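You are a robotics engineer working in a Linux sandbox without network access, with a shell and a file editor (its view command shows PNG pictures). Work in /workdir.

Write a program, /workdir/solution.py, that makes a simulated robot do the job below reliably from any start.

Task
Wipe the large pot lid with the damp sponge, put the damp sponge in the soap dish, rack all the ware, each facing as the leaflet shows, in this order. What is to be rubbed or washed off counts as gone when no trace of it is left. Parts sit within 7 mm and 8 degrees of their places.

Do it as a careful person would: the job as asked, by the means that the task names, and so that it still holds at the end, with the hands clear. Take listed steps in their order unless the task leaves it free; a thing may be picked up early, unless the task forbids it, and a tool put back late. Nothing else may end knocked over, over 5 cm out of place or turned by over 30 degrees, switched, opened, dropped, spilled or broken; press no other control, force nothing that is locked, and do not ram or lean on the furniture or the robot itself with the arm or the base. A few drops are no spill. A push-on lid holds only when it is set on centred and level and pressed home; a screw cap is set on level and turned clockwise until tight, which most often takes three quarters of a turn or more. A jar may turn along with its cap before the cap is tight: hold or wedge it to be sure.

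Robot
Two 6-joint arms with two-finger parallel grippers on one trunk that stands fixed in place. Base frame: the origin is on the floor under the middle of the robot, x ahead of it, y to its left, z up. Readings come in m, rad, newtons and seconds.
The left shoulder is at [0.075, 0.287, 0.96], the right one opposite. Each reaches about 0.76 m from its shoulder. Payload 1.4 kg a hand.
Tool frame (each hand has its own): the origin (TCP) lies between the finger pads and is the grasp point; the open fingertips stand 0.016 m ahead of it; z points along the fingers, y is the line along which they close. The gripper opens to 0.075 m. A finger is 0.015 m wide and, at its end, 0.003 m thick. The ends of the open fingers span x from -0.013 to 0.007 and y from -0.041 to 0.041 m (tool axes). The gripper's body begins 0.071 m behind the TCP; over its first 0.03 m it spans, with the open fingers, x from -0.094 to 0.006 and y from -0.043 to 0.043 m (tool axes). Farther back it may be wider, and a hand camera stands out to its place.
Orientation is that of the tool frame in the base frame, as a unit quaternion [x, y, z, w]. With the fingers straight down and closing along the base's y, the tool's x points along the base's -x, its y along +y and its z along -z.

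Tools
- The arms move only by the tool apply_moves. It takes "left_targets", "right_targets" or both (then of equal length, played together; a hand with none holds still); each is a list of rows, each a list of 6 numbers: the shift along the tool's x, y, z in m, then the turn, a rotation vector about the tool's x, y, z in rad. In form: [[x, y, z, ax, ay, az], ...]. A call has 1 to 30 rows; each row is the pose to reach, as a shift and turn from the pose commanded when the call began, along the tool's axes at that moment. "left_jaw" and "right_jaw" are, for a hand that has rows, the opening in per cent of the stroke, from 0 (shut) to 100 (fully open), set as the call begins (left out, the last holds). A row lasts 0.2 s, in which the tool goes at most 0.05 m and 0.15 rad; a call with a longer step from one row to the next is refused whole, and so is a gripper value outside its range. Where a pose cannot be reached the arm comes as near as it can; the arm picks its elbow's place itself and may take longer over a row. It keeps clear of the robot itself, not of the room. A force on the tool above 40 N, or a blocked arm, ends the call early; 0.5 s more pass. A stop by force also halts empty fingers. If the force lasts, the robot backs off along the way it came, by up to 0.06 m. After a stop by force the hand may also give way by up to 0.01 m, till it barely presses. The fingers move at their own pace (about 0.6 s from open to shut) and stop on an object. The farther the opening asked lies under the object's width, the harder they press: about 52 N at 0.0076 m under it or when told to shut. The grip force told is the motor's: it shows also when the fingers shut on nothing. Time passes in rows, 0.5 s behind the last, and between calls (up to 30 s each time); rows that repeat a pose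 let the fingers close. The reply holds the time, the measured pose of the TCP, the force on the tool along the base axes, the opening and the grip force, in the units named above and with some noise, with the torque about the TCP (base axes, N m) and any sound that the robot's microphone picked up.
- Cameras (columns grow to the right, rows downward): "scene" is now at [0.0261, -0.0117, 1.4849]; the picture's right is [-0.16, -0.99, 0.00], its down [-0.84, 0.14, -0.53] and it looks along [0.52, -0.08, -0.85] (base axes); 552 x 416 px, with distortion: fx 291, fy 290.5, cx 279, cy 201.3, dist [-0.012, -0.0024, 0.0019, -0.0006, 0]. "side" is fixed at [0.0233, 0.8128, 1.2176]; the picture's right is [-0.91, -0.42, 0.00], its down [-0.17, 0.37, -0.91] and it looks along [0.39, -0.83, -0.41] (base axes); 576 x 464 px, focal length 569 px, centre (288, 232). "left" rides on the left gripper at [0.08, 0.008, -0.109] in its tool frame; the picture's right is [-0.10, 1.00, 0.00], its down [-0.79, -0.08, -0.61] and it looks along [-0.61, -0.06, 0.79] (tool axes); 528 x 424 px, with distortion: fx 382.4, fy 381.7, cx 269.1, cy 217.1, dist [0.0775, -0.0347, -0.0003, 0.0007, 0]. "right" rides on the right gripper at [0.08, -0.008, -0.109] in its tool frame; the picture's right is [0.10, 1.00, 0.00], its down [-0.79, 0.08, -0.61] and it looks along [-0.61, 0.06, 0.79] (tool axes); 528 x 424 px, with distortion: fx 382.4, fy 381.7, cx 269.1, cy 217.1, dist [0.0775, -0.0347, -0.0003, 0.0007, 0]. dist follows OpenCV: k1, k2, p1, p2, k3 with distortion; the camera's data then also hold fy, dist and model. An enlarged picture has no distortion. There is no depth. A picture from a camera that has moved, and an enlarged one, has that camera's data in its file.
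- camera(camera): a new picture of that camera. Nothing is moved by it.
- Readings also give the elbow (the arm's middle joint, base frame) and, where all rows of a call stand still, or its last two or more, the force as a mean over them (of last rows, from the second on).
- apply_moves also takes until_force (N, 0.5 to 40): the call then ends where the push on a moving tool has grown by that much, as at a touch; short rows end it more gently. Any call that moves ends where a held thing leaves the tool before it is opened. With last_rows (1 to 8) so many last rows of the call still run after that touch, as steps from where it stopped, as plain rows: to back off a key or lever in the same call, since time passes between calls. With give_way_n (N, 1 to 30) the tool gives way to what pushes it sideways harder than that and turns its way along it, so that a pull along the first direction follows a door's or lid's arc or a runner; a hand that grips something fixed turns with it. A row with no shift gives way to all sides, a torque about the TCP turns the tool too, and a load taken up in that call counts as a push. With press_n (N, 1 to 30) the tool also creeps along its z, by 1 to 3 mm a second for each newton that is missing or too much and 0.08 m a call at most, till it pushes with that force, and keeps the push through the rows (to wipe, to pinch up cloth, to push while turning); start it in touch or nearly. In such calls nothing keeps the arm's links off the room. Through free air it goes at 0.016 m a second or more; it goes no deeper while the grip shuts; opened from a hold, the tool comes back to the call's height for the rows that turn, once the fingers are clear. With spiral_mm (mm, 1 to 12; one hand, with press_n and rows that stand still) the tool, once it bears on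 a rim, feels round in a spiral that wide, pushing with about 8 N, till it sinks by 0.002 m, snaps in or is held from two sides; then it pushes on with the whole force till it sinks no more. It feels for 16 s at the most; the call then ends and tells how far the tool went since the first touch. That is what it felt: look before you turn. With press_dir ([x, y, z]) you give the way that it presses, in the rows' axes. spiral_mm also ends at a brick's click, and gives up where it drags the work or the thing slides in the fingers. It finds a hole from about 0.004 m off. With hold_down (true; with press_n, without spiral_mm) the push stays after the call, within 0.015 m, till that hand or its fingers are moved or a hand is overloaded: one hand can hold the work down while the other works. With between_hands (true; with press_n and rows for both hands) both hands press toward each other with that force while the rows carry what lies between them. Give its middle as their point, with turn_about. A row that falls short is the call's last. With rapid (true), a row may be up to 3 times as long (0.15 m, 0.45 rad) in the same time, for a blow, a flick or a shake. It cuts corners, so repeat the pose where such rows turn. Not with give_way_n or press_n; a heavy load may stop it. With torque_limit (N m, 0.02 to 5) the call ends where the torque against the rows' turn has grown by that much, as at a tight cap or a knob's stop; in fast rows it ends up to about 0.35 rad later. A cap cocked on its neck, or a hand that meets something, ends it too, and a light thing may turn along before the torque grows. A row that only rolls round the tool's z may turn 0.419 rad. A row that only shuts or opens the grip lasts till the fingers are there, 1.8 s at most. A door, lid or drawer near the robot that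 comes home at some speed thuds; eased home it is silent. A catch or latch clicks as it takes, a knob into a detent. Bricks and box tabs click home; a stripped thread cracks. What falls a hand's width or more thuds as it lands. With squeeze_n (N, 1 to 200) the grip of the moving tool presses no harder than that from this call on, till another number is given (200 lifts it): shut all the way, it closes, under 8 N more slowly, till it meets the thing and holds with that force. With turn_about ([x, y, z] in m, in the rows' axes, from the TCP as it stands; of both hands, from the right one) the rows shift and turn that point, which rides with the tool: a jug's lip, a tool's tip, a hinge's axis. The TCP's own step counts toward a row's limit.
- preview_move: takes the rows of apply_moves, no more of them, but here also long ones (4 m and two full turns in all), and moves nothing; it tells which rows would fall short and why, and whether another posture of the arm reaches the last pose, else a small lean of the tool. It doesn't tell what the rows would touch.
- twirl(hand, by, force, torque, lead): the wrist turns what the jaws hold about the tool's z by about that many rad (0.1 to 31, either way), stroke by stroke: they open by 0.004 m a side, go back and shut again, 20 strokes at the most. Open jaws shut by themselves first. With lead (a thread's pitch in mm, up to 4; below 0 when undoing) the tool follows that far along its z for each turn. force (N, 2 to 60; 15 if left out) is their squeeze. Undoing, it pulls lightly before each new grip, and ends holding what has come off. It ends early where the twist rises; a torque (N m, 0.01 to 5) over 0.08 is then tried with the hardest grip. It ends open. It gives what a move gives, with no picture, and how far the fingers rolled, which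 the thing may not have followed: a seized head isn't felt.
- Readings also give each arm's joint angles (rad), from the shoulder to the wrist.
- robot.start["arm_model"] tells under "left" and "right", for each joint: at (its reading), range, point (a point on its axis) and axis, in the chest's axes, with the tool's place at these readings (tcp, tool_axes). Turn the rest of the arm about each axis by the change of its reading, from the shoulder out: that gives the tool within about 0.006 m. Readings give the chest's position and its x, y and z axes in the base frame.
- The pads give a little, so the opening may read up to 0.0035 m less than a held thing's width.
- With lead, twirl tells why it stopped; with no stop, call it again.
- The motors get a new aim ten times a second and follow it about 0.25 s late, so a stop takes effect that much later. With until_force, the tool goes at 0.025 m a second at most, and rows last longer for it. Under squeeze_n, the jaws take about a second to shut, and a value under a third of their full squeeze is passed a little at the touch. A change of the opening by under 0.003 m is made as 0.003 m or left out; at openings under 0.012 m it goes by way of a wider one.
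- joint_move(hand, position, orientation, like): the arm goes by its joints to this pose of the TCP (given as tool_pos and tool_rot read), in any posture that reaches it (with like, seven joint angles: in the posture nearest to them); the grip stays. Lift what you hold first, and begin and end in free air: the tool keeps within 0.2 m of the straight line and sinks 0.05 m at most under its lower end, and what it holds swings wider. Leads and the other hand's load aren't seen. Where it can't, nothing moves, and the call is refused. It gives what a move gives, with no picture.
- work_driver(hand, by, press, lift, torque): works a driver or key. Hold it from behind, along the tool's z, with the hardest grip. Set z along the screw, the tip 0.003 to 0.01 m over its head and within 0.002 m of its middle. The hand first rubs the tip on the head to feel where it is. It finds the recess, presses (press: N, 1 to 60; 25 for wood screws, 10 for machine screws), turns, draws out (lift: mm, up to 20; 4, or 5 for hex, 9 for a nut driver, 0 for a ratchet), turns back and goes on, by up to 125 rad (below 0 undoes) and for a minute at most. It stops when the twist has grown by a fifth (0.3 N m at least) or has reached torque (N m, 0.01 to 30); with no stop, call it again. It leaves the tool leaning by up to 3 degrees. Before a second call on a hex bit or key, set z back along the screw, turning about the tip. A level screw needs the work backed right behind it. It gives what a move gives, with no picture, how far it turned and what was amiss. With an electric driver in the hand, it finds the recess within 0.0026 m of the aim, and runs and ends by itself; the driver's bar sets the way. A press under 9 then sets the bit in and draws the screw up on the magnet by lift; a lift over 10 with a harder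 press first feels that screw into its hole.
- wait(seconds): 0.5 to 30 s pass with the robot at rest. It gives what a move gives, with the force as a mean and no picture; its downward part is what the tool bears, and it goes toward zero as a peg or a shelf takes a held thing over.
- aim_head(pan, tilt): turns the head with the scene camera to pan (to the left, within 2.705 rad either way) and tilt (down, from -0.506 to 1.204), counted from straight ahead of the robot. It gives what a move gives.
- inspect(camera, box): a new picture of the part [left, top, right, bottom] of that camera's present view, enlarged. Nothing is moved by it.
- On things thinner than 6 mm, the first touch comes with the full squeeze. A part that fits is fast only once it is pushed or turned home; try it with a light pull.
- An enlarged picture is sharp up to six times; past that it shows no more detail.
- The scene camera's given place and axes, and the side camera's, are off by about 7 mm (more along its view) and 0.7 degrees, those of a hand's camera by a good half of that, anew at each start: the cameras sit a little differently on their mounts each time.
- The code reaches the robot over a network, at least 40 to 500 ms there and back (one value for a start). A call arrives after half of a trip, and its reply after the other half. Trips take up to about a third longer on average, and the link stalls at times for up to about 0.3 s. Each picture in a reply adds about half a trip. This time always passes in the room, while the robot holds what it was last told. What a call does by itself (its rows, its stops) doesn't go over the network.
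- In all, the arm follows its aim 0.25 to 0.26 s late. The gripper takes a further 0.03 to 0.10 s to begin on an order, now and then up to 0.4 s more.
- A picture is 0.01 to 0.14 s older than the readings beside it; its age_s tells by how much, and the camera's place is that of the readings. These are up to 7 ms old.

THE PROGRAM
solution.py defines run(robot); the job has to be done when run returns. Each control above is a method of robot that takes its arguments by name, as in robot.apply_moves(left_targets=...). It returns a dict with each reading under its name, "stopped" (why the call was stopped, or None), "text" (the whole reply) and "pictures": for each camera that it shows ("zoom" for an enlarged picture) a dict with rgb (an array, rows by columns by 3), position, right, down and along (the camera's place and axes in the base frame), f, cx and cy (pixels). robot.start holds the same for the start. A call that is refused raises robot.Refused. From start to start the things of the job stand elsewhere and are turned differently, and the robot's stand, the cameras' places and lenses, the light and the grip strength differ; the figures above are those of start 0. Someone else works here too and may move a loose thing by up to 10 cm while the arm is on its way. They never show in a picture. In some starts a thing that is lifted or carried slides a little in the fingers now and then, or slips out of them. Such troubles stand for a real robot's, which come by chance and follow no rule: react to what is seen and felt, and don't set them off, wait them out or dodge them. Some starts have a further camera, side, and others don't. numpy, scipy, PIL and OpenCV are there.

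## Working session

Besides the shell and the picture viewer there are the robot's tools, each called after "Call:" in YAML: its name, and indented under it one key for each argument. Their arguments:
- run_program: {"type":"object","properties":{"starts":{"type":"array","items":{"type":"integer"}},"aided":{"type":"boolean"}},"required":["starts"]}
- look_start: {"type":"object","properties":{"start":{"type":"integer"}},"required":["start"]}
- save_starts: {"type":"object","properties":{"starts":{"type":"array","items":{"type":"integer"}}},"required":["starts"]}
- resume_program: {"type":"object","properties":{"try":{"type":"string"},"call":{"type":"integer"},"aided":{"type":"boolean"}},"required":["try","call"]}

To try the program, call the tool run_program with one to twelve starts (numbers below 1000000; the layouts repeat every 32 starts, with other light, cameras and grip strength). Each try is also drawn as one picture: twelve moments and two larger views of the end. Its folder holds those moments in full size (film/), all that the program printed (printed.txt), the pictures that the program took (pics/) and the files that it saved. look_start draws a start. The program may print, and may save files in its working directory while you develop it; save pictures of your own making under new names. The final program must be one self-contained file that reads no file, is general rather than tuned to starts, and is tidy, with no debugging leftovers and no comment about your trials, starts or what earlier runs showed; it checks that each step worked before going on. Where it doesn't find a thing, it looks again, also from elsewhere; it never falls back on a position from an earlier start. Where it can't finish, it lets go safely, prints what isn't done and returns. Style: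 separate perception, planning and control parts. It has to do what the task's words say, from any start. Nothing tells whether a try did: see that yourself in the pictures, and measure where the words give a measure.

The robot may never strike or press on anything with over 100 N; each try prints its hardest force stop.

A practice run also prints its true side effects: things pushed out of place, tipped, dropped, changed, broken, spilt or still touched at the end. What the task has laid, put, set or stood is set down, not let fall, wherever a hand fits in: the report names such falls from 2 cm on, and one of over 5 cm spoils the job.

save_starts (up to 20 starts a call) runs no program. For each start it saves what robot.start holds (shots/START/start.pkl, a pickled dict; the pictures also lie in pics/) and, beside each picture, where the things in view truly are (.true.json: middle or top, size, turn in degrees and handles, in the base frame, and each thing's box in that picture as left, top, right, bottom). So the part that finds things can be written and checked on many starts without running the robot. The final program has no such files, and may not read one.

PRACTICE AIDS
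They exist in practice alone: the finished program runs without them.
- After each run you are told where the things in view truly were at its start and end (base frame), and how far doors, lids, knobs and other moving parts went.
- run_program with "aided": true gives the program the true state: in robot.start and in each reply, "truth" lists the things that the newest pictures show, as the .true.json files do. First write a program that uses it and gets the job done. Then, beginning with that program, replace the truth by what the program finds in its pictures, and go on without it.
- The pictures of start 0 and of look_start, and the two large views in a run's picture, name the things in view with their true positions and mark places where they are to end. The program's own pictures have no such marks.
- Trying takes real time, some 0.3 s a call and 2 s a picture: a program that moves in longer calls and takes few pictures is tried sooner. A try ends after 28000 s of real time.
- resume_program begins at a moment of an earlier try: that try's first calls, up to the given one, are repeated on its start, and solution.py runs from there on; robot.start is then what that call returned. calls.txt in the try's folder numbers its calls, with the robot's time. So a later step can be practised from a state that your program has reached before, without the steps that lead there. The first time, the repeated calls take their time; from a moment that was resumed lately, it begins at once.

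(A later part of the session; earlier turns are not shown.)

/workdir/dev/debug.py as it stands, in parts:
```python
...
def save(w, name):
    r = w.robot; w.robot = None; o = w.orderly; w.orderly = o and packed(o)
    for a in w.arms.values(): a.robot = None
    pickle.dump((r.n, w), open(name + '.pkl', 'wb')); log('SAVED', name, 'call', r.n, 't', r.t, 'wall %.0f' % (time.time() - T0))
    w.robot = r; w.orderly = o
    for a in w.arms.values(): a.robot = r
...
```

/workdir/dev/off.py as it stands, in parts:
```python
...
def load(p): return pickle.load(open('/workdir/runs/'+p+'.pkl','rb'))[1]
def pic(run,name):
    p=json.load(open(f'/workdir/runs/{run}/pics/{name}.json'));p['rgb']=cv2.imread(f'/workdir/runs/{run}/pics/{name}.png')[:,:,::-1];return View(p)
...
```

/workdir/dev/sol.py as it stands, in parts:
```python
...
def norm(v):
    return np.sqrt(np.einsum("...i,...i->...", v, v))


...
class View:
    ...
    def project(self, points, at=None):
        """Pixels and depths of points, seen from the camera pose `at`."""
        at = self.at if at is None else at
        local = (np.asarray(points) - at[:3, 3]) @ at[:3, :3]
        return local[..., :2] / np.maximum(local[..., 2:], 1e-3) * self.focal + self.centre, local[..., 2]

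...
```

View /workdir/pics/lids.png

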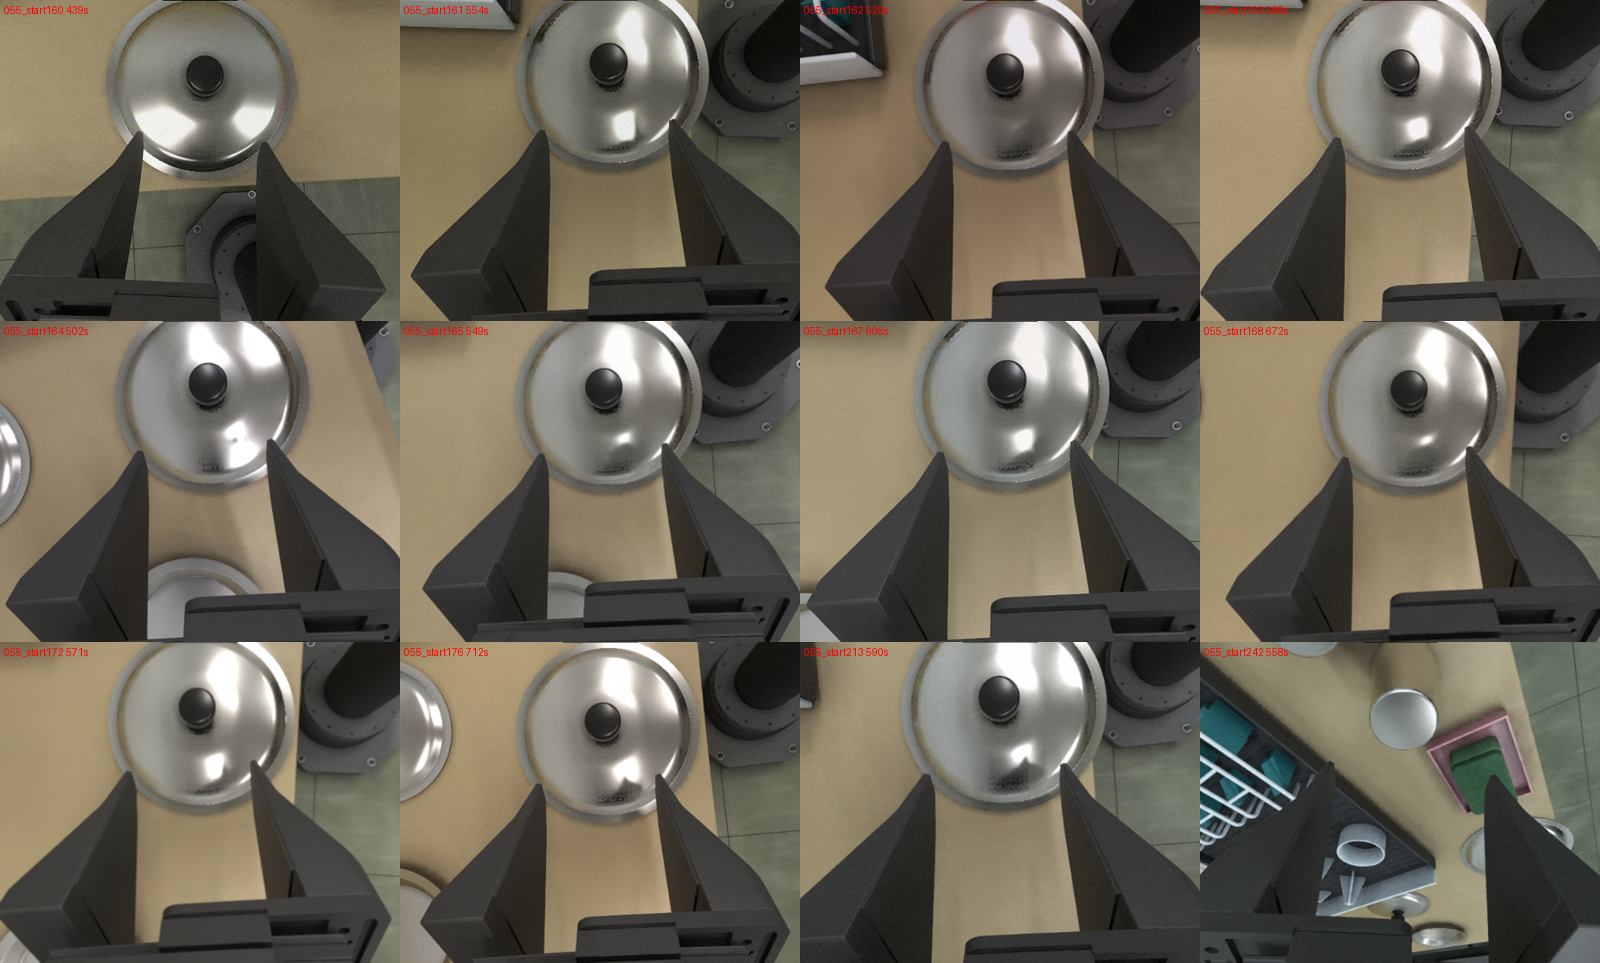

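View /workdir/runs/055_start242/film.png

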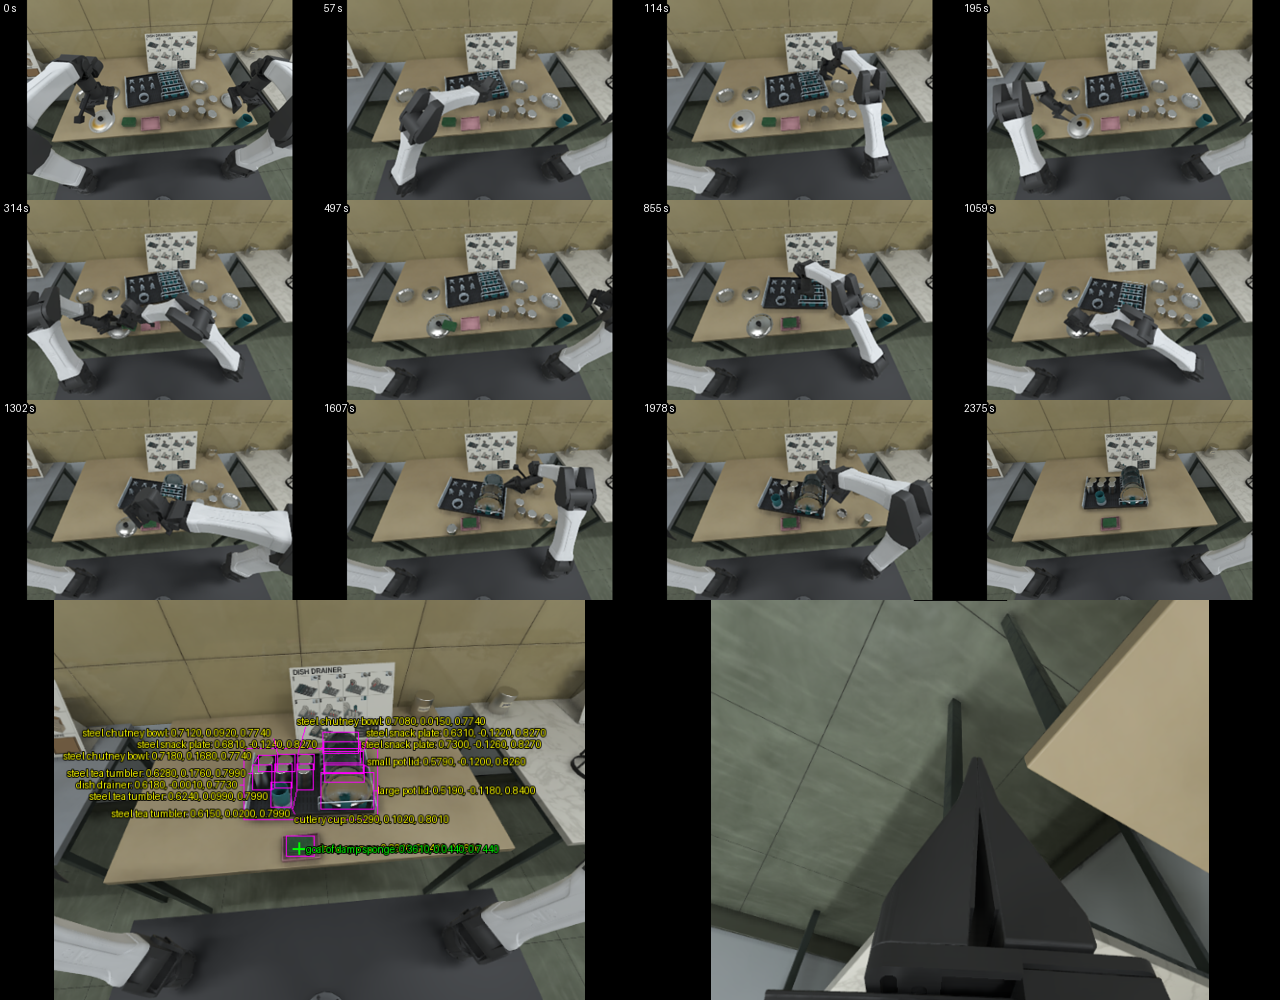

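```bash
cd /workdir && python3 - <<'E'
import json,glob
for s in (12,21,18,0,1,2,3,4,5,7,8,16):
    fs=glob.glob(f'shots/{s}/**/*scene*.true.json',recursive=True)
    if not fs: print(s,'none');continue
    d=json.load(open(fs[0]));d=d if isinstance(d,list) else d.get('things',d)
    print(s,[{k:v for k,v in t.items() if k not in('box','size','handles')} for t in d if 'dish' in t['name']])
E
python3 - <<'E'
import glob,os
from PIL import Image,ImageDraw
run='/workdir/runs/055_start242'
calls=[(int(l.split()[0]),float(l.split()[1]),l.split()[3]) for l in open(run+'/calls.txt') if l[0].isdigit()]
pics=[c for c in calls if c[2] in('camera','inspect')]
f=sorted((p for p in glob.glob(run+'/pics/*.png') if '/000_' not in p),key=lambda p:int(os.path.basename(p).split('_')[0]))
sel=[(c,p) for c,p in zip(pics,f) if c[2]=='camera' and 1030<c[1]<1130][:6]
out=Image.new('RGB',(528*3,424*2))
for k,(c,p) in enumerate(sel):
    im=Image.open(p).convert('RGB').resize((528,424));ImageDraw.Draw(im).text((4,4),str(c),fill=(255,0,0));out.paste(im,(528*(k%3),424*(k//3)))
out.save('/workdir/pics/lid242.png')
E
```

```text
12 none
21 none
18 none
0 none
1 none
2 none
3 none
4 none
5 none
7 none
8 none
16 none
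```

View /workdir/pics/lid242.png

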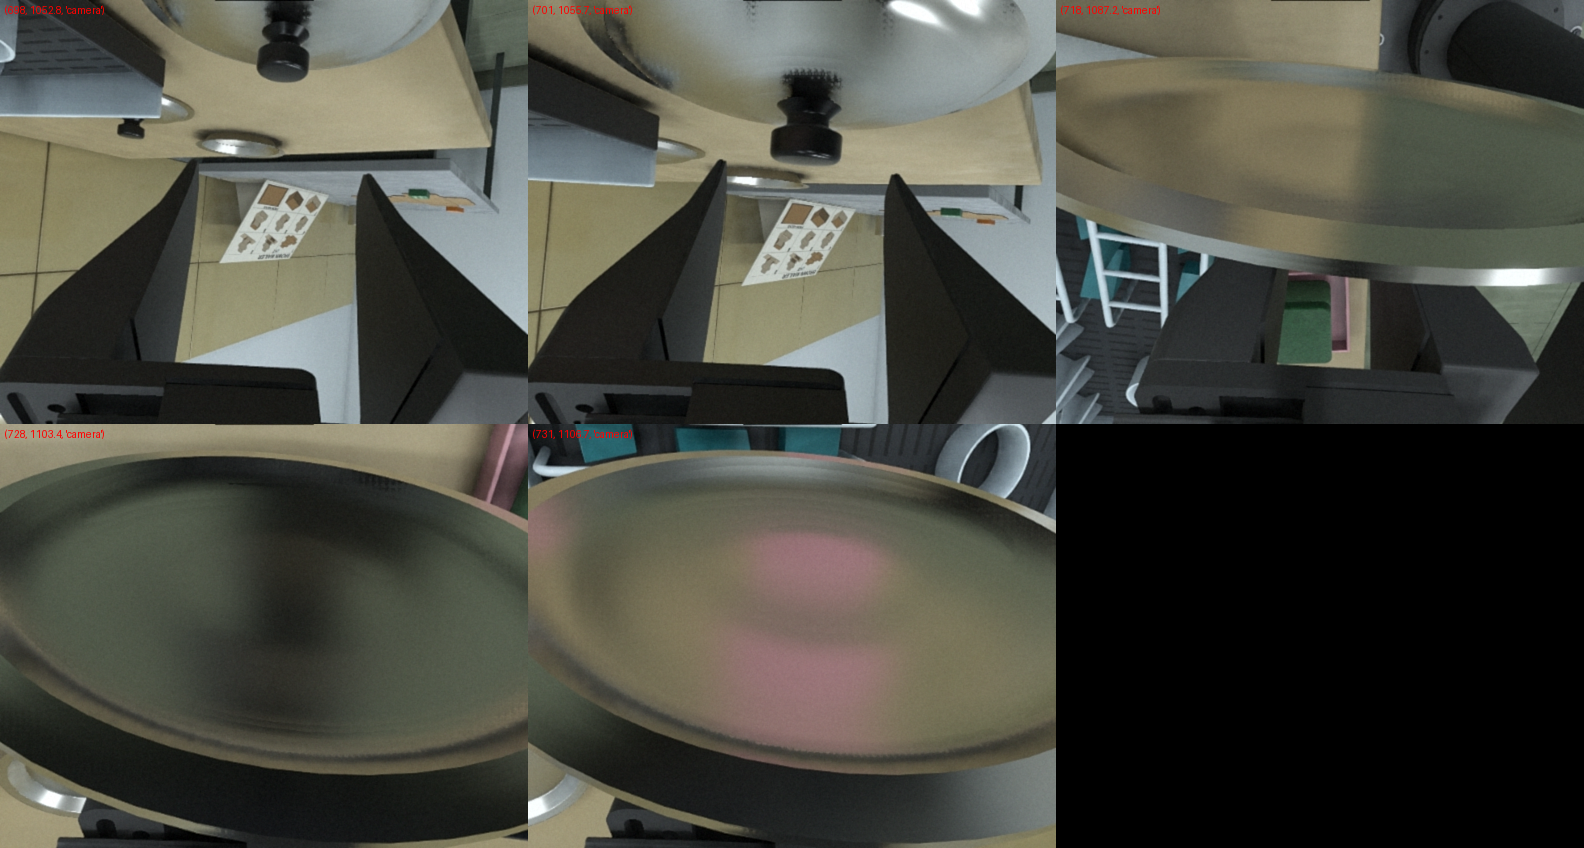

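View /workdir/runs/055_start172/film.png

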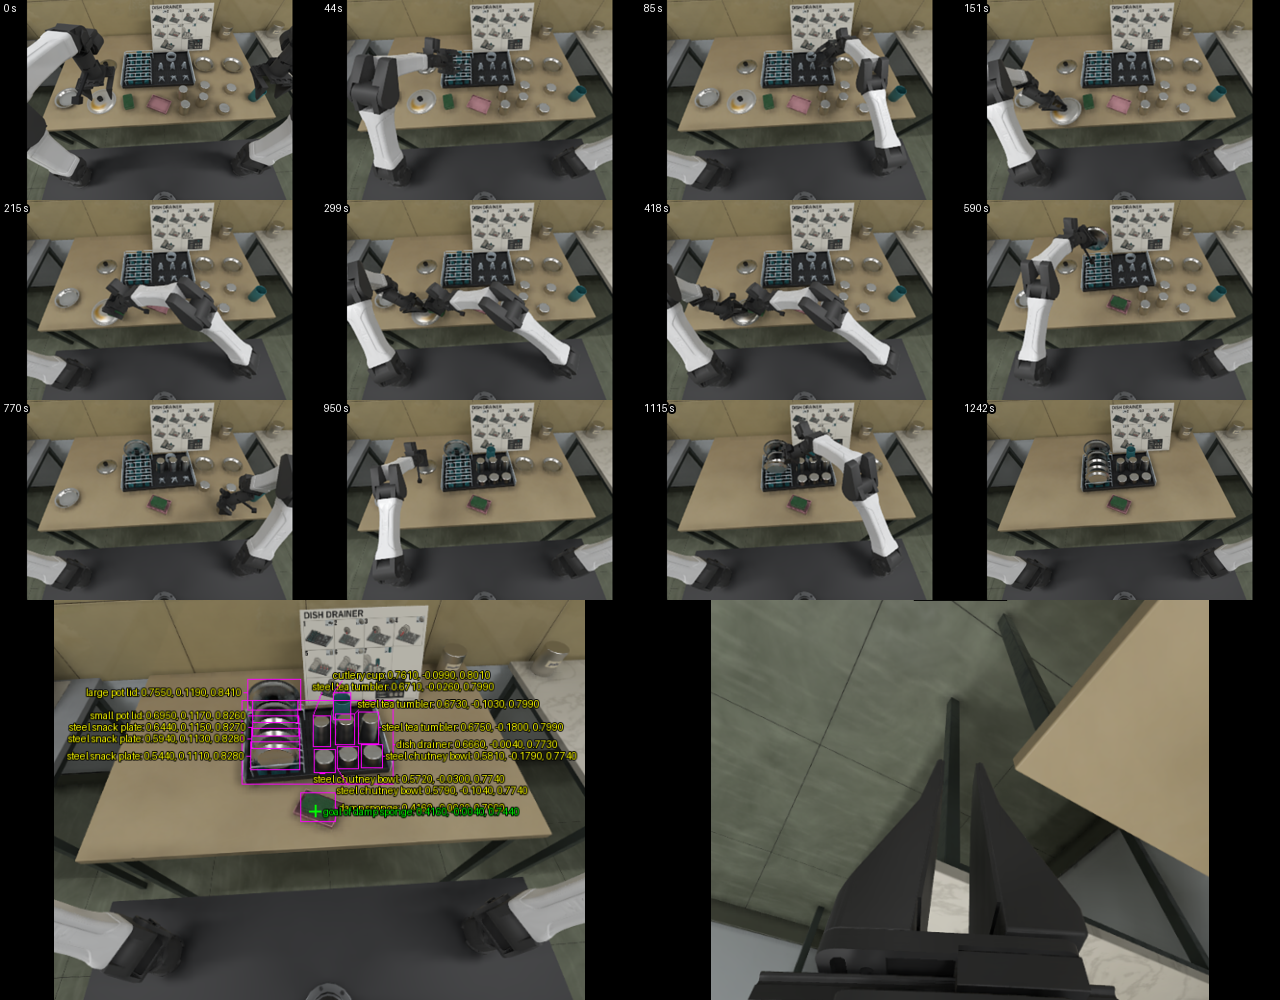

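```bash
cd /workdir && python3 - <<'E'
import glob,os,json,numpy as np,cv2
run='/workdir/runs/055_start242'
calls=[(int(l.split()[0]),float(l.split()[1]),l.split()[3]) for l in open(run+'/calls.txt') if l[0].isdigit()]
pics=[c for c in calls if c[2] in('camera','inspect')]
f=sorted((p for p in glob.glob(run+'/pics/*.png') if '/000_' not in p),key=lambda p:int(os.path.basename(p).split('_')[0]))
import sys;sys.path.insert(0,'dev')
from off import pic
def top(t0,t1):
    xs,ys=np.meshgrid(np.linspace(0.55,0.25,600),np.linspace(0.5,0.12,760),indexing='ij')
    P=np.stack([xs,ys,0*xs+0.75],-1);out=np.zeros((600,760,3),np.uint8)
    for c,p in zip(pics,f):
        if c[2]=='inspect' and t0<c[1]<t1:
            v=pic('055_start242',os.path.basename(p)[:-4]);u=v.project(P.reshape(-1,3))[0].reshape(600,760,2).astype(np.float32)
            im=cv2.imread(p);m=(u[...,0]>0)&(u[...,1]>0)&(u[...,0]<im.shape[1]-1)&(u[...,1]<im.shape[0]-1)
            out[m]=cv2.remap(im,u[...,0],u[...,1],cv2.INTER_LINEAR)[m]
    return out
cv2.imwrite('pics/lid242b.png',np.hstack([top(0,15),top(520,640)]))
# true end positions: drainer(x,y,turn), large, small, 3 plates, 3 tumblers, 3 bowls, cup, sponge, dish
D={213:(.693,.012,-94,.796,.126,.736,.129,.684,.133,.585,.14,.635,.137,.683,-.166,.685,-.086,.69,-.01,.596,-.081,.597,-.003,.589,-.161,.778,-.092,.437,.024,.438,.025),
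242:(.618,-.001,88,.519,-.118,.579,-.12,.73,-.126,.681,-.124,.631,-.122,.624,.099,.628,.176,.615,.02,.718,.168,.712,.092,.708,.015,.529,.102,.362,.048,.361,.044),
160:(.619,-.14,-91,.715,-.02,.655,-.021,.603,-.02,.553,-.019,.503,-.018,.621,-.162,.618,-.239,.621,-.315,.528,-.236,.53,-.159,.525,-.315,.711,-.239,.368,-.12,.369,-.118),
161:(.65,0,-90,.744,.12,.685,.12,.633,.12,.583,.12,.533,.12,.651,-.021,.652,-.176,.651,-.098,.56,-.099,.558,-.175,.56,-.022,.741,-.099,.429,.044,.431,.042),
162:(.626,.007,-89,.719,.129,.659,.128,.607,.127,.557,.126,.507,.126,.63,-.091,.629,-.014,.626,-.169,.537,-.17,.534,-.092,.534,-.015,.72,-.089,.411,.057,.415,.053),
163:(.605,.037,-89,.697,.16,.637,.158,.585,.157,.485,.154,.535,.155,.606,.016,.611,-.061,.61,-.141,.519,-.139,.516,.015,.517,-.064,.7,-.059,.387,.144,.387,.142),
164:(.568,-.155,-91,.663,-.036,.604,-.035,.555,-.034,.454,-.034,.502,-.034,.57,-.332,.571,-.176,.57,-.253,.478,-.25,.479,-.174,.474,-.326,.66,-.255,.327,-.097,.325,-.095),
165:(.615,-.051,-92,.713,.067,.653,.068,.601,.07,.501,.072,.551,.071,.615,-.072,.613,-.149,.612,-.229,.518,-.224,.522,-.147,.525,-.071,.706,-.152,.384,-.007,.383,-.01),
167:(.593,.009,-92,.691,.127,.631,.128,.58,.129,.53,.131,.48,.132,.592,-.011,.593,-.09,.591,-.166,.5,-.086,.499,-.163,.504,-.01,.683,-.093,.371,.02,.372,.018),
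168:(.593,-.043,-95,.699,.067,.639,.073,.587,.078,.488,.087,.537,.082,.577,-.219,.593,-.066,.584,-.143,.494,-.132,.489,-.21,.502,-.057,.677,-.15,.322,.01,.324,.012),
172:(.666,-.004,-88,.755,.119,.695,.117,.644,.115,.594,.113,.544,.111,.675,-.18,.673,-.103,.671,-.026,.572,-.03,.581,-.179,.579,-.104,.761,-.099,.416,-.002,.416,-.004),
176:(.661,-.103,-84,.743,.025,.683,.02,.631,.014,.532,.004,.582,.009,.663,-.124,.672,-.201,.68,-.277,.572,-.134,.58,-.208,.586,-.289,.762,-.193,.438,-.068,.441,-.067)}
nom=np.array([(x,y) for x in(0,-.0925) for y in(-.0209,-.0981,-.1753)]+[(.0922,-.0981)])
for s,d in D.items():
    a=np.radians(d[2]+90);R=np.array([[np.cos(a),-np.sin(a)],[np.sin(a),np.cos(a)]]);p=np.reshape(d[3:],(-1,2));l=(p[:12]-d[:2])@R
    cups=np.linalg.norm(l[5:,None]-nom,axis=-1)
    print(s,'slots x',np.sort(l[:5,0]*1000).round()[::-1],'max dy %.1f'%(abs(l[:5,1]-.121).max()*1000),'cups max %.1f'%(cups.min(1).max()*1000),len(set(cups.argmin(1))),'sponge %.1f'%(np.linalg.norm(p[12]-p[13])*1000))
E
cat runs/055_*/printed.txt | grep Trouble | sed 's/, stopped in row [0-9]*//' | sort | uniq -c
```

```text
213 slots x [  95.   35.  -17.  -67. -117.] max dy 1.3 cups max 4.6 7 sponge 1.4
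242 slots x [  95.   35.  -17.  -67. -116.] max dy 0.7 cups max 4.3 7 sponge 4.1
160 slots x [  94.   34.  -18.  -68. -118.] max dy 1.4 cups max 5.1 7 sponge 2.2
161 slots x [  94.   35.  -17.  -67. -117.] max dy 1.0 cups max 2.7 7 sponge 2.8
162 slots x [  95.   35.  -17.  -67. -117.] max dy 0.8 cups max 3.1 7 sponge 5.7
163 slots x [  94.   34.  -18.  -68. -118.] max dy 1.9 cups max 4.3 7 sponge 2.0
164 slots x [  93.   34.  -15.  -68. -116.] max dy 2.0 cups max 5.3 7 sponge 2.8
165 slots x [  94.   34.  -18.  -68. -118.] max dy 2.1 cups max 4.2 7 sponge 3.2
167 slots x [  94.   34.  -17.  -67. -117.] max dy 2.0 cups max 4.6 7 sponge 2.2
168 slots x [  96.   36.  -17.  -67. -116.] max dy 2.2 cups max 3.5 7 sponge 2.8
172 slots x [  93.   33.  -18.  -68. -118.] max dy 1.8 cups max 4.4 7 sponge 2.0
176 slots x [  95.   35.  -18.  -67. -117.] max dy 2.3 cups max 2.4 7 sponge 3.2
      1 Trouble: the cutlery cup is not in the fingers.
      3 Trouble: the fingers do not get round the plate.
      2 Trouble: the left arm did not get to its goal (left hand): the held thing left the tool.
      1 Trouble: the plate is not where it was.
      1 Trouble: the right arm did not get to its goal (right hand): the held thing left the tool.
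      3 Trouble: the small lid is not in the fingers.
      1 Trouble: the small lid is not where it was.
      1 Trouble: the sponge is not in the fingers.
      1 Trouble: the tumbler is not where it was.
```

View /workdir/pics/lid242b.png

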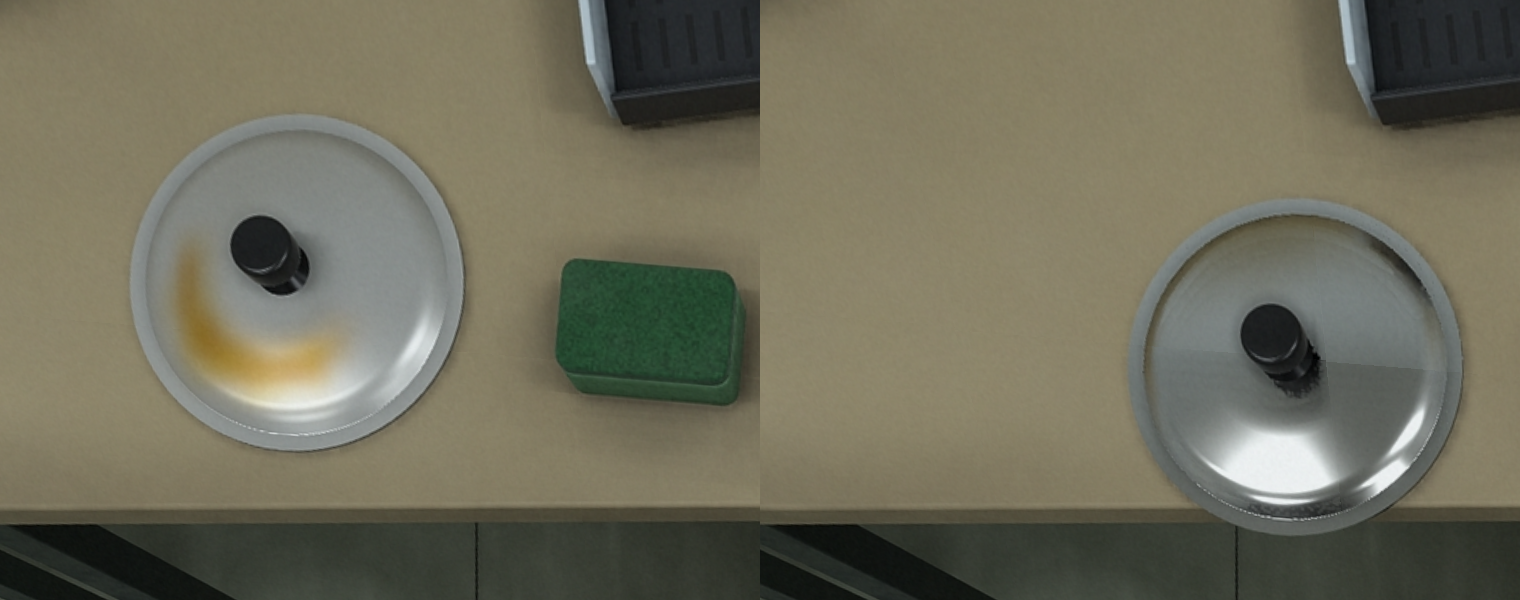

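Call:
run_program:
  starts: [169,170,171,173,174,175,177,179,180,182,183,190]

```text
start 169: the program ran to its end; ended at 1449 s after 1169 calls; force stops 0; side effects: none; picture: runs/056_start169/film.png
truly, at the start (base frame, m): 
truly, at the end (base frame, m): damp sponge middle [0.315, -0.023, 0.76]; large pot lid middle [0.655, 0.047, 0.841], turned -114.0 degrees; soap dish top [0.316, -0.022, 0.744], turned -93.0 degrees; dish drainer middle [0.559, -0.071, 0.773], turned -91.0 degrees; small pot lid middle [0.595, 0.048, 0.826], turned -92.0 degrees; steel snack plate middle [0.545, 0.049, 0.828], turned 90.0 degrees; steel snack plate middle [0.444, 0.051, 0.827], turned 81.0 degrees; steel snack plate middle [0.494, 0.05, 0.827], turned 84.0 degrees; steel tea tumbler middle [0.561, -0.093, 0.799], turned 79.0 degrees; steel tea tumbler middle [0.554, -0.246, 0.799], turned -90.0 degrees; steel tea tumbler middle [0.553, -0.172, 0.799], turned 123.0 degrees; steel chutney bowl middle [0.467, -0.09, 0.774], turned -153.0 degrees; steel chutney bowl middle [0.467, -0.166, 0.774], turned 78.0 degrees; steel chutney bowl middle [0.466, -0.246, 0.774], turned -22.0 degrees; cutlery cup middle [0.65, -0.171, 0.801], turned 121.0 degrees
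Trouble: the small lid is not where it was.
Trouble: there is no way to the place of the plate.
Trouble: the tumbler is not in the fingers.
Trouble: the tumbler is not in the fingers.
Trouble: the bowl is not in the fingers.
Trouble: the right arm did not get to its goal, stopped in row 6 (right hand): the held thing left the tool.
The job is done.

start 170: the program ran to its end; ended at 1087 s after 760 calls; force stops 0; side effects: none; picture: runs/056_start170/film.png
truly, at the start (base frame, m): 
truly, at the end (base frame, m): damp sponge middle [0.372, -0.078, 0.76]; large pot lid middle [0.694, 0.02, 0.841], turned 122.0 degrees; soap dish top [0.373, -0.077, 0.744], turned -87.0 degrees; dish drainer middle [0.6, -0.1, 0.773], turned -90.0 degrees; small pot lid middle [0.634, 0.02, 0.826], turned -79.0 degrees; steel snack plate middle [0.583, 0.02, 0.828], turned -90.0 degrees; steel snack plate middle [0.533, 0.02, 0.828], turned 89.0 degrees; steel snack plate middle [0.483, 0.02, 0.827], turned 98.0 degrees; steel tea tumbler middle [0.602, -0.121, 0.799], turned 127.0 degrees; steel tea tumbler middle [0.602, -0.198, 0.799], turned 85.0 degrees; steel tea tumbler middle [0.6, -0.275, 0.799], turned 141.0 degrees; steel chutney bowl middle [0.508, -0.275, 0.774], turned 129.0 degrees; steel chutney bowl middle [0.511, -0.197, 0.774], turned 75.0 degrees; steel chutney bowl middle [0.509, -0.12, 0.774], turned -164.0 degrees; cutlery cup middle [0.692, -0.197, 0.801], turned 84.0 degrees
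The job is done.

start 171: the program ran to its end; ended at 1199 s after 947 calls; force stops 0; side effects: none; picture: runs/056_start171/film.png
truly, at the start (base frame, m): 
truly, at the end (base frame, m): damp sponge middle [0.386, 0.036, 0.76]; large pot lid middle [0.721, 0.115, 0.841], turned 118.0 degrees; soap dish top [0.384, 0.038, 0.744], turned -94.0 degrees; dish drainer middle [0.628, -0.006, 0.773], turned -89.0 degrees; small pot lid middle [0.662, 0.114, 0.826], turned 90.0 degrees; steel snack plate middle [0.61, 0.114, 0.827], turned 86.0 degrees; steel snack plate middle [0.56, 0.113, 0.827], turned -89.0 degrees; steel snack plate middle [0.51, 0.113, 0.827], turned -96.0 degrees; steel tea tumbler middle [0.633, -0.104, 0.799], turned 148.0 degrees; steel tea tumbler middle [0.628, -0.029, 0.799], turned 142.0 degrees; steel tea tumbler middle [0.633, -0.183, 0.799], turned 97.0 degrees; steel chutney bowl middle [0.539, -0.105, 0.774], turned 153.0 degrees; steel chutney bowl middle [0.537, -0.028, 0.774], turned 60.0 degrees; steel chutney bowl middle [0.54, -0.183, 0.774], turned -104.0 degrees; cutlery cup middle [0.723, -0.105, 0.801], turned -105.0 degrees
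Trouble: the large lid is not where it was.
The job is done.

start 173: the program ran to its end; ended at 1532 s after 1086 calls; force stops 0; side effects: none; picture: runs/056_start173/film.png
truly, at the start (base frame, m): 
truly, at the end (base frame, m): damp sponge middle [0.329, -0.007, 0.76]; large pot lid middle [0.651, 0.078, 0.84], turned -132.0 degrees; soap dish top [0.327, -0.009, 0.744], turned 103.0 degrees; dish drainer middle [0.56, -0.045, 0.773], turned -88.0 degrees; small pot lid middle [0.591, 0.076, 0.826], turned -87.0 degrees; steel snack plate middle [0.54, 0.074, 0.828], turned 95.0 degrees; steel snack plate middle [0.44, 0.071, 0.828], turned -74.0 degrees; steel snack plate middle [0.489, 0.073, 0.827], turned -86.0 degrees; steel tea tumbler middle [0.56, -0.067, 0.799], turned 83.0 degrees; steel tea tumbler middle [0.563, -0.145, 0.799], turned 96.0 degrees; steel tea tumbler middle [0.565, -0.22, 0.799], turned 121.0 degrees; steel chutney bowl middle [0.472, -0.146, 0.774], turned -137.0 degrees; steel chutney bowl middle [0.472, -0.225, 0.774], turned -64.0 degrees; steel chutney bowl middle [0.471, -0.069, 0.774], turned -166.0 degrees; cutlery cup middle [0.656, -0.141, 0.801], turned -64.0 degrees
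Trouble: the fingers do not get round the plate.
The job is done.

start 174: the program ran to its end; ended at 1160 s after 920 calls; force stops 0; side effects: none; picture: runs/056_start174/film.png
truly, at the start (base frame, m): 
truly, at the end (base frame, m): damp sponge middle [0.377, -0.039, 0.76]; large pot lid middle [0.741, 0.015, 0.841], turned 88.0 degrees; soap dish top [0.375, -0.042, 0.744], turned -82.0 degrees; dish drainer middle [0.636, -0.096, 0.773], turned -95.0 degrees; small pot lid middle [0.682, 0.021, 0.826], turned 92.0 degrees; steel snack plate middle [0.63, 0.025, 0.828], turned 111.0 degrees; steel snack plate middle [0.58, 0.029, 0.827], turned -80.0 degrees; steel snack plate middle [0.531, 0.034, 0.828], turned 64.0 degrees; steel tea tumbler middle [0.634, -0.119, 0.799], turned 122.0 degrees; steel tea tumbler middle [0.629, -0.194, 0.799], turned 27.0 degrees; steel tea tumbler middle [0.623, -0.27, 0.799], turned 103.0 degrees; steel chutney bowl middle [0.529, -0.263, 0.774], turned 92.0 degrees; steel chutney bowl middle [0.543, -0.11, 0.774], turned 34.0 degrees; steel chutney bowl middle [0.538, -0.185, 0.774], turned 86.0 degrees; cutlery cup middle [0.719, -0.202, 0.801], turned 6.0 degrees
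Trouble: the bowl is not in the fingers.
The job is done.

start 175: the program ran to its end; ended at 1423 s after 1064 calls; force stops 0; side effects: none; picture: runs/056_start175/film.png
truly, at the start (base frame, m): 
truly, at the end (base frame, m): damp sponge middle [0.399, 0.049, 0.76]; large pot lid middle [0.701, 0.117, 0.841], turned 130.0 degrees; soap dish top [0.4, 0.046, 0.744], turned -89.0 degrees; dish drainer middle [0.611, -0.007, 0.773], turned -88.0 degrees; small pot lid middle [0.641, 0.115, 0.826], turned 77.0 degrees; steel snack plate middle [0.589, 0.113, 0.828], turned 87.0 degrees; steel snack plate middle [0.54, 0.111, 0.828], turned -81.0 degrees; steel snack plate middle [0.489, 0.109, 0.827], turned 91.0 degrees; steel tea tumbler middle [0.621, -0.182, 0.799], turned 126.0 degrees; steel tea tumbler middle [0.616, -0.028, 0.799], turned 29.0 degrees; steel tea tumbler middle [0.617, -0.106, 0.799], turned 43.0 degrees; steel chutney bowl middle [0.53, -0.185, 0.774], turned -8.0 degrees; steel chutney bowl middle [0.521, -0.032, 0.774], turned 47.0 degrees; steel chutney bowl middle [0.525, -0.106, 0.774], turned 98.0 degrees; cutlery cup middle [0.706, -0.119, 0.809], turned 174.0 degrees
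Trouble: the right arm did not get to its goal, stopped in row 17 (right hand): the held thing left the tool.
Trouble: the right arm did not get to its goal, stopped in row 16 (right hand): the held thing left the tool.
Trouble: the cutlery cup does not go into its place.
Not done: racking a cutlery cup.

start 177: the program ran to its end; ended at 1306 s after 744 calls; force stops 0; side effects: none; picture: runs/056_start177/film.png
truly, at the start (base frame, m): 
truly, at the end (base frame, m): damp sponge middle [0.391, -0.005, 0.76]; large pot lid middle [0.719, 0.07, 0.841], turned -92.0 degrees; soap dish top [0.393, -0.009, 0.744], turned -90.0 degrees; dish drainer middle [0.622, -0.047, 0.773], turned -91.0 degrees; small pot lid middle [0.66, 0.073, 0.826], turned 56.0 degrees; steel snack plate middle [0.608, 0.073, 0.828], turned -79.0 degrees; steel snack plate middle [0.558, 0.074, 0.828], turned 82.0 degrees; steel snack plate middle [0.51, 0.075, 0.828], turned 92.0 degrees; steel tea tumbler middle [0.622, -0.146, 0.799], turned 116.0 degrees; steel tea tumbler middle [0.621, -0.07, 0.799], turned 18.0 degrees; steel tea tumbler middle [0.619, -0.223, 0.799], turned 147.0 degrees; steel chutney bowl middle [0.526, -0.219, 0.774], turned 128.0 degrees; steel chutney bowl middle [0.53, -0.066, 0.774], turned 26.0 degrees; steel chutney bowl middle [0.529, -0.142, 0.774], turned 141.0 degrees; cutlery cup middle [0.614, -0.473, 0.769], turned -11.0 degrees
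Trouble: the right arm did not get to its goal, stopped in row 13 (right hand): the held thing left the tool.
Trouble: the right arm did not get to its goal, stopped in row 14 (right hand): the held thing left the tool.
Not done: racking a cutlery cup.

start 179: the program ran to its end; ended at 1368 s after 833 calls; force stops 0; side effects: none; picture: runs/056_start179/film.png
truly, at the start (base frame, m): 
truly, at the end (base frame, m): damp sponge middle [0.309, -0.016, 0.76]; large pot lid middle [0.645, 0.052, 0.841], turned -101.0 degrees; soap dish top [0.308, -0.019, 0.744], turned 81.0 degrees; dish drainer middle [0.551, -0.068, 0.773], turned -90.0 degrees; small pot lid middle [0.586, 0.053, 0.826], turned -92.0 degrees; steel snack plate middle [0.534, 0.053, 0.828], turned 85.0 degrees; steel snack plate middle [0.434, 0.053, 0.828], turned -98.0 degrees; steel snack plate middle [0.484, 0.053, 0.828], turned -73.0 degrees; steel tea tumbler middle [0.55, -0.09, 0.799], turned 82.0 degrees; steel tea tumbler middle [0.553, -0.165, 0.799], turned 65.0 degrees; steel tea tumbler middle [0.551, -0.244, 0.799], turned 137.0 degrees; steel chutney bowl middle [0.459, -0.243, 0.774], turned -51.0 degrees; steel chutney bowl middle [0.459, -0.165, 0.774], turned 68.0 degrees; steel chutney bowl middle [0.46, -0.09, 0.774], turned -151.0 degrees; cutlery cup middle [0.643, -0.167, 0.801], turned 25.0 degrees
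The job is done.

start 180: the program ran to its end; ended at 1114 s after 749 calls; force stops 0; side effects: none; picture: runs/056_start180/film.png
truly, at the start (base frame, m): 
truly, at the end (base frame, m): damp sponge middle [0.343, 0.077, 0.76]; large pot lid middle [0.684, 0.168, 0.841], turned -60.0 degrees; soap dish top [0.345, 0.077, 0.744], turned -100.0 degrees; dish drainer middle [0.597, 0.042, 0.773], turned -86.0 degrees; small pot lid middle [0.624, 0.164, 0.826], turned 57.0 degrees; steel snack plate middle [0.572, 0.161, 0.828], turned -90.0 degrees; steel snack plate middle [0.473, 0.154, 0.827], turned -72.0 degrees; steel snack plate middle [0.523, 0.158, 0.827], turned 93.0 degrees; steel tea tumbler middle [0.609, -0.131, 0.799], turned 97.0 degrees; steel tea tumbler middle [0.602, 0.02, 0.799], turned 126.0 degrees; steel tea tumbler middle [0.606, -0.057, 0.799], turned 72.0 degrees; steel chutney bowl middle [0.516, -0.137, 0.774], turned -173.0 degrees; steel chutney bowl middle [0.514, -0.06, 0.774], turned 82.0 degrees; steel chutney bowl middle [0.508, 0.015, 0.774], turned 51.0 degrees; cutlery cup middle [0.696, -0.05, 0.801], turned -96.0 degrees
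The job is done.

start 182: the program ran to its end; ended at 1487 s after 854 calls; force stops 0; side effects: none; picture: runs/056_start182/film.png
truly, at the start (base frame, m): 
truly, at the end (base frame, m): damp sponge middle [0.333, 0.02, 0.76]; large pot lid middle [0.703, 0.077, 0.841], turned 102.0 degrees; soap dish top [0.332, 0.016, 0.744], turned -108.0 degrees; dish drainer middle [0.612, -0.045, 0.773], turned -88.0 degrees; small pot lid middle [0.643, 0.076, 0.826], turned 76.0 degrees; steel snack plate middle [0.591, 0.074, 0.828], turned -94.0 degrees; steel snack plate middle [0.541, 0.072, 0.827], turned -80.0 degrees; steel snack plate middle [0.492, 0.071, 0.827], turned 100.0 degrees; steel tea tumbler middle [0.614, -0.067, 0.799], turned 148.0 degrees; steel tea tumbler middle [0.618, -0.222, 0.799], turned 124.0 degrees; steel tea tumbler middle [0.619, -0.144, 0.799], turned 89.0 degrees; steel chutney bowl middle [0.525, -0.146, 0.774], turned -152.0 degrees; steel chutney bowl middle [0.526, -0.226, 0.774], turned 73.0 degrees; steel chutney bowl middle [0.524, -0.069, 0.774], turned -150.0 degrees; cutlery cup middle [0.707, -0.141, 0.801], turned 74.0 degrees
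The job is done.

start 183: the program ran to its end; ended at 1293 s after 925 calls; force stops 0; side effects: none; picture: runs/056_start183/film.png
truly, at the start (base frame, m): 
truly, at the end (base frame, m): damp sponge middle [0.393, 0.01, 0.76]; large pot lid middle [0.75, 0.123, 0.841], turned 92.0 degrees; soap dish top [0.394, 0.008, 0.744], turned -2.0 degrees; dish drainer middle [0.649, 0.009, 0.773], turned -94.0 degrees; small pot lid middle [0.69, 0.127, 0.826], turned -90.0 degrees; steel snack plate middle [0.589, 0.133, 0.827], turned 78.0 degrees; steel snack plate middle [0.639, 0.13, 0.828], turned -76.0 degrees; steel snack plate middle [0.542, 0.136, 0.828], turned -85.0 degrees; steel tea tumbler middle [0.647, -0.013, 0.799], turned 134.0 degrees; steel tea tumbler middle [0.64, -0.164, 0.799], turned 6.0 degrees; steel tea tumbler middle [0.646, -0.088, 0.799], turned 136.0 degrees; steel chutney bowl middle [0.559, -0.007, 0.774], turned 100.0 degrees; steel chutney bowl middle [0.548, -0.16, 0.774], turned 99.0 degrees; steel chutney bowl middle [0.55, -0.084, 0.774], turned -147.0 degrees; cutlery cup middle [0.735, -0.095, 0.801], turned 0.0 degrees
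Trouble: the fingers do not get round the plate.
The job is done.

start 190: the program ran to its end; ended at 1671 s after 1062 calls; force stops 0; side effects: none; picture: runs/056_start190/film.png
truly, at the start (base frame, m): 
truly, at the end (base frame, m): damp sponge middle [0.379, -0.029, 0.76]; large pot lid middle [0.725, 0.057, 0.841], turned 107.0 degrees; soap dish top [0.381, -0.029, 0.744], turned -178.0 degrees; dish drainer middle [0.622, -0.056, 0.773], turned -94.0 degrees; small pot lid middle [0.665, 0.062, 0.826], turned -107.0 degrees; steel snack plate middle [0.613, 0.065, 0.828], turned -82.0 degrees; steel snack plate middle [0.514, 0.072, 0.827], turned -97.0 degrees; steel snack plate middle [0.564, 0.069, 0.827], turned -92.0 degrees; steel tea tumbler middle [0.624, -0.078, 0.799], turned 107.0 degrees; steel tea tumbler middle [0.616, -0.152, 0.799], turned 43.0 degrees; steel tea tumbler middle [0.611, -0.229, 0.799], turned 97.0 degrees; steel chutney bowl middle [0.525, -0.145, 0.774], turned -155.0 degrees; steel chutney bowl middle [0.516, -0.226, 0.774], turned -130.0 degrees; steel chutney bowl middle [0.53, -0.068, 0.774], turned -179.0 degrees; cutlery cup middle [0.707, -0.161, 0.801], turned -82.0 degrees
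The job is done.
```

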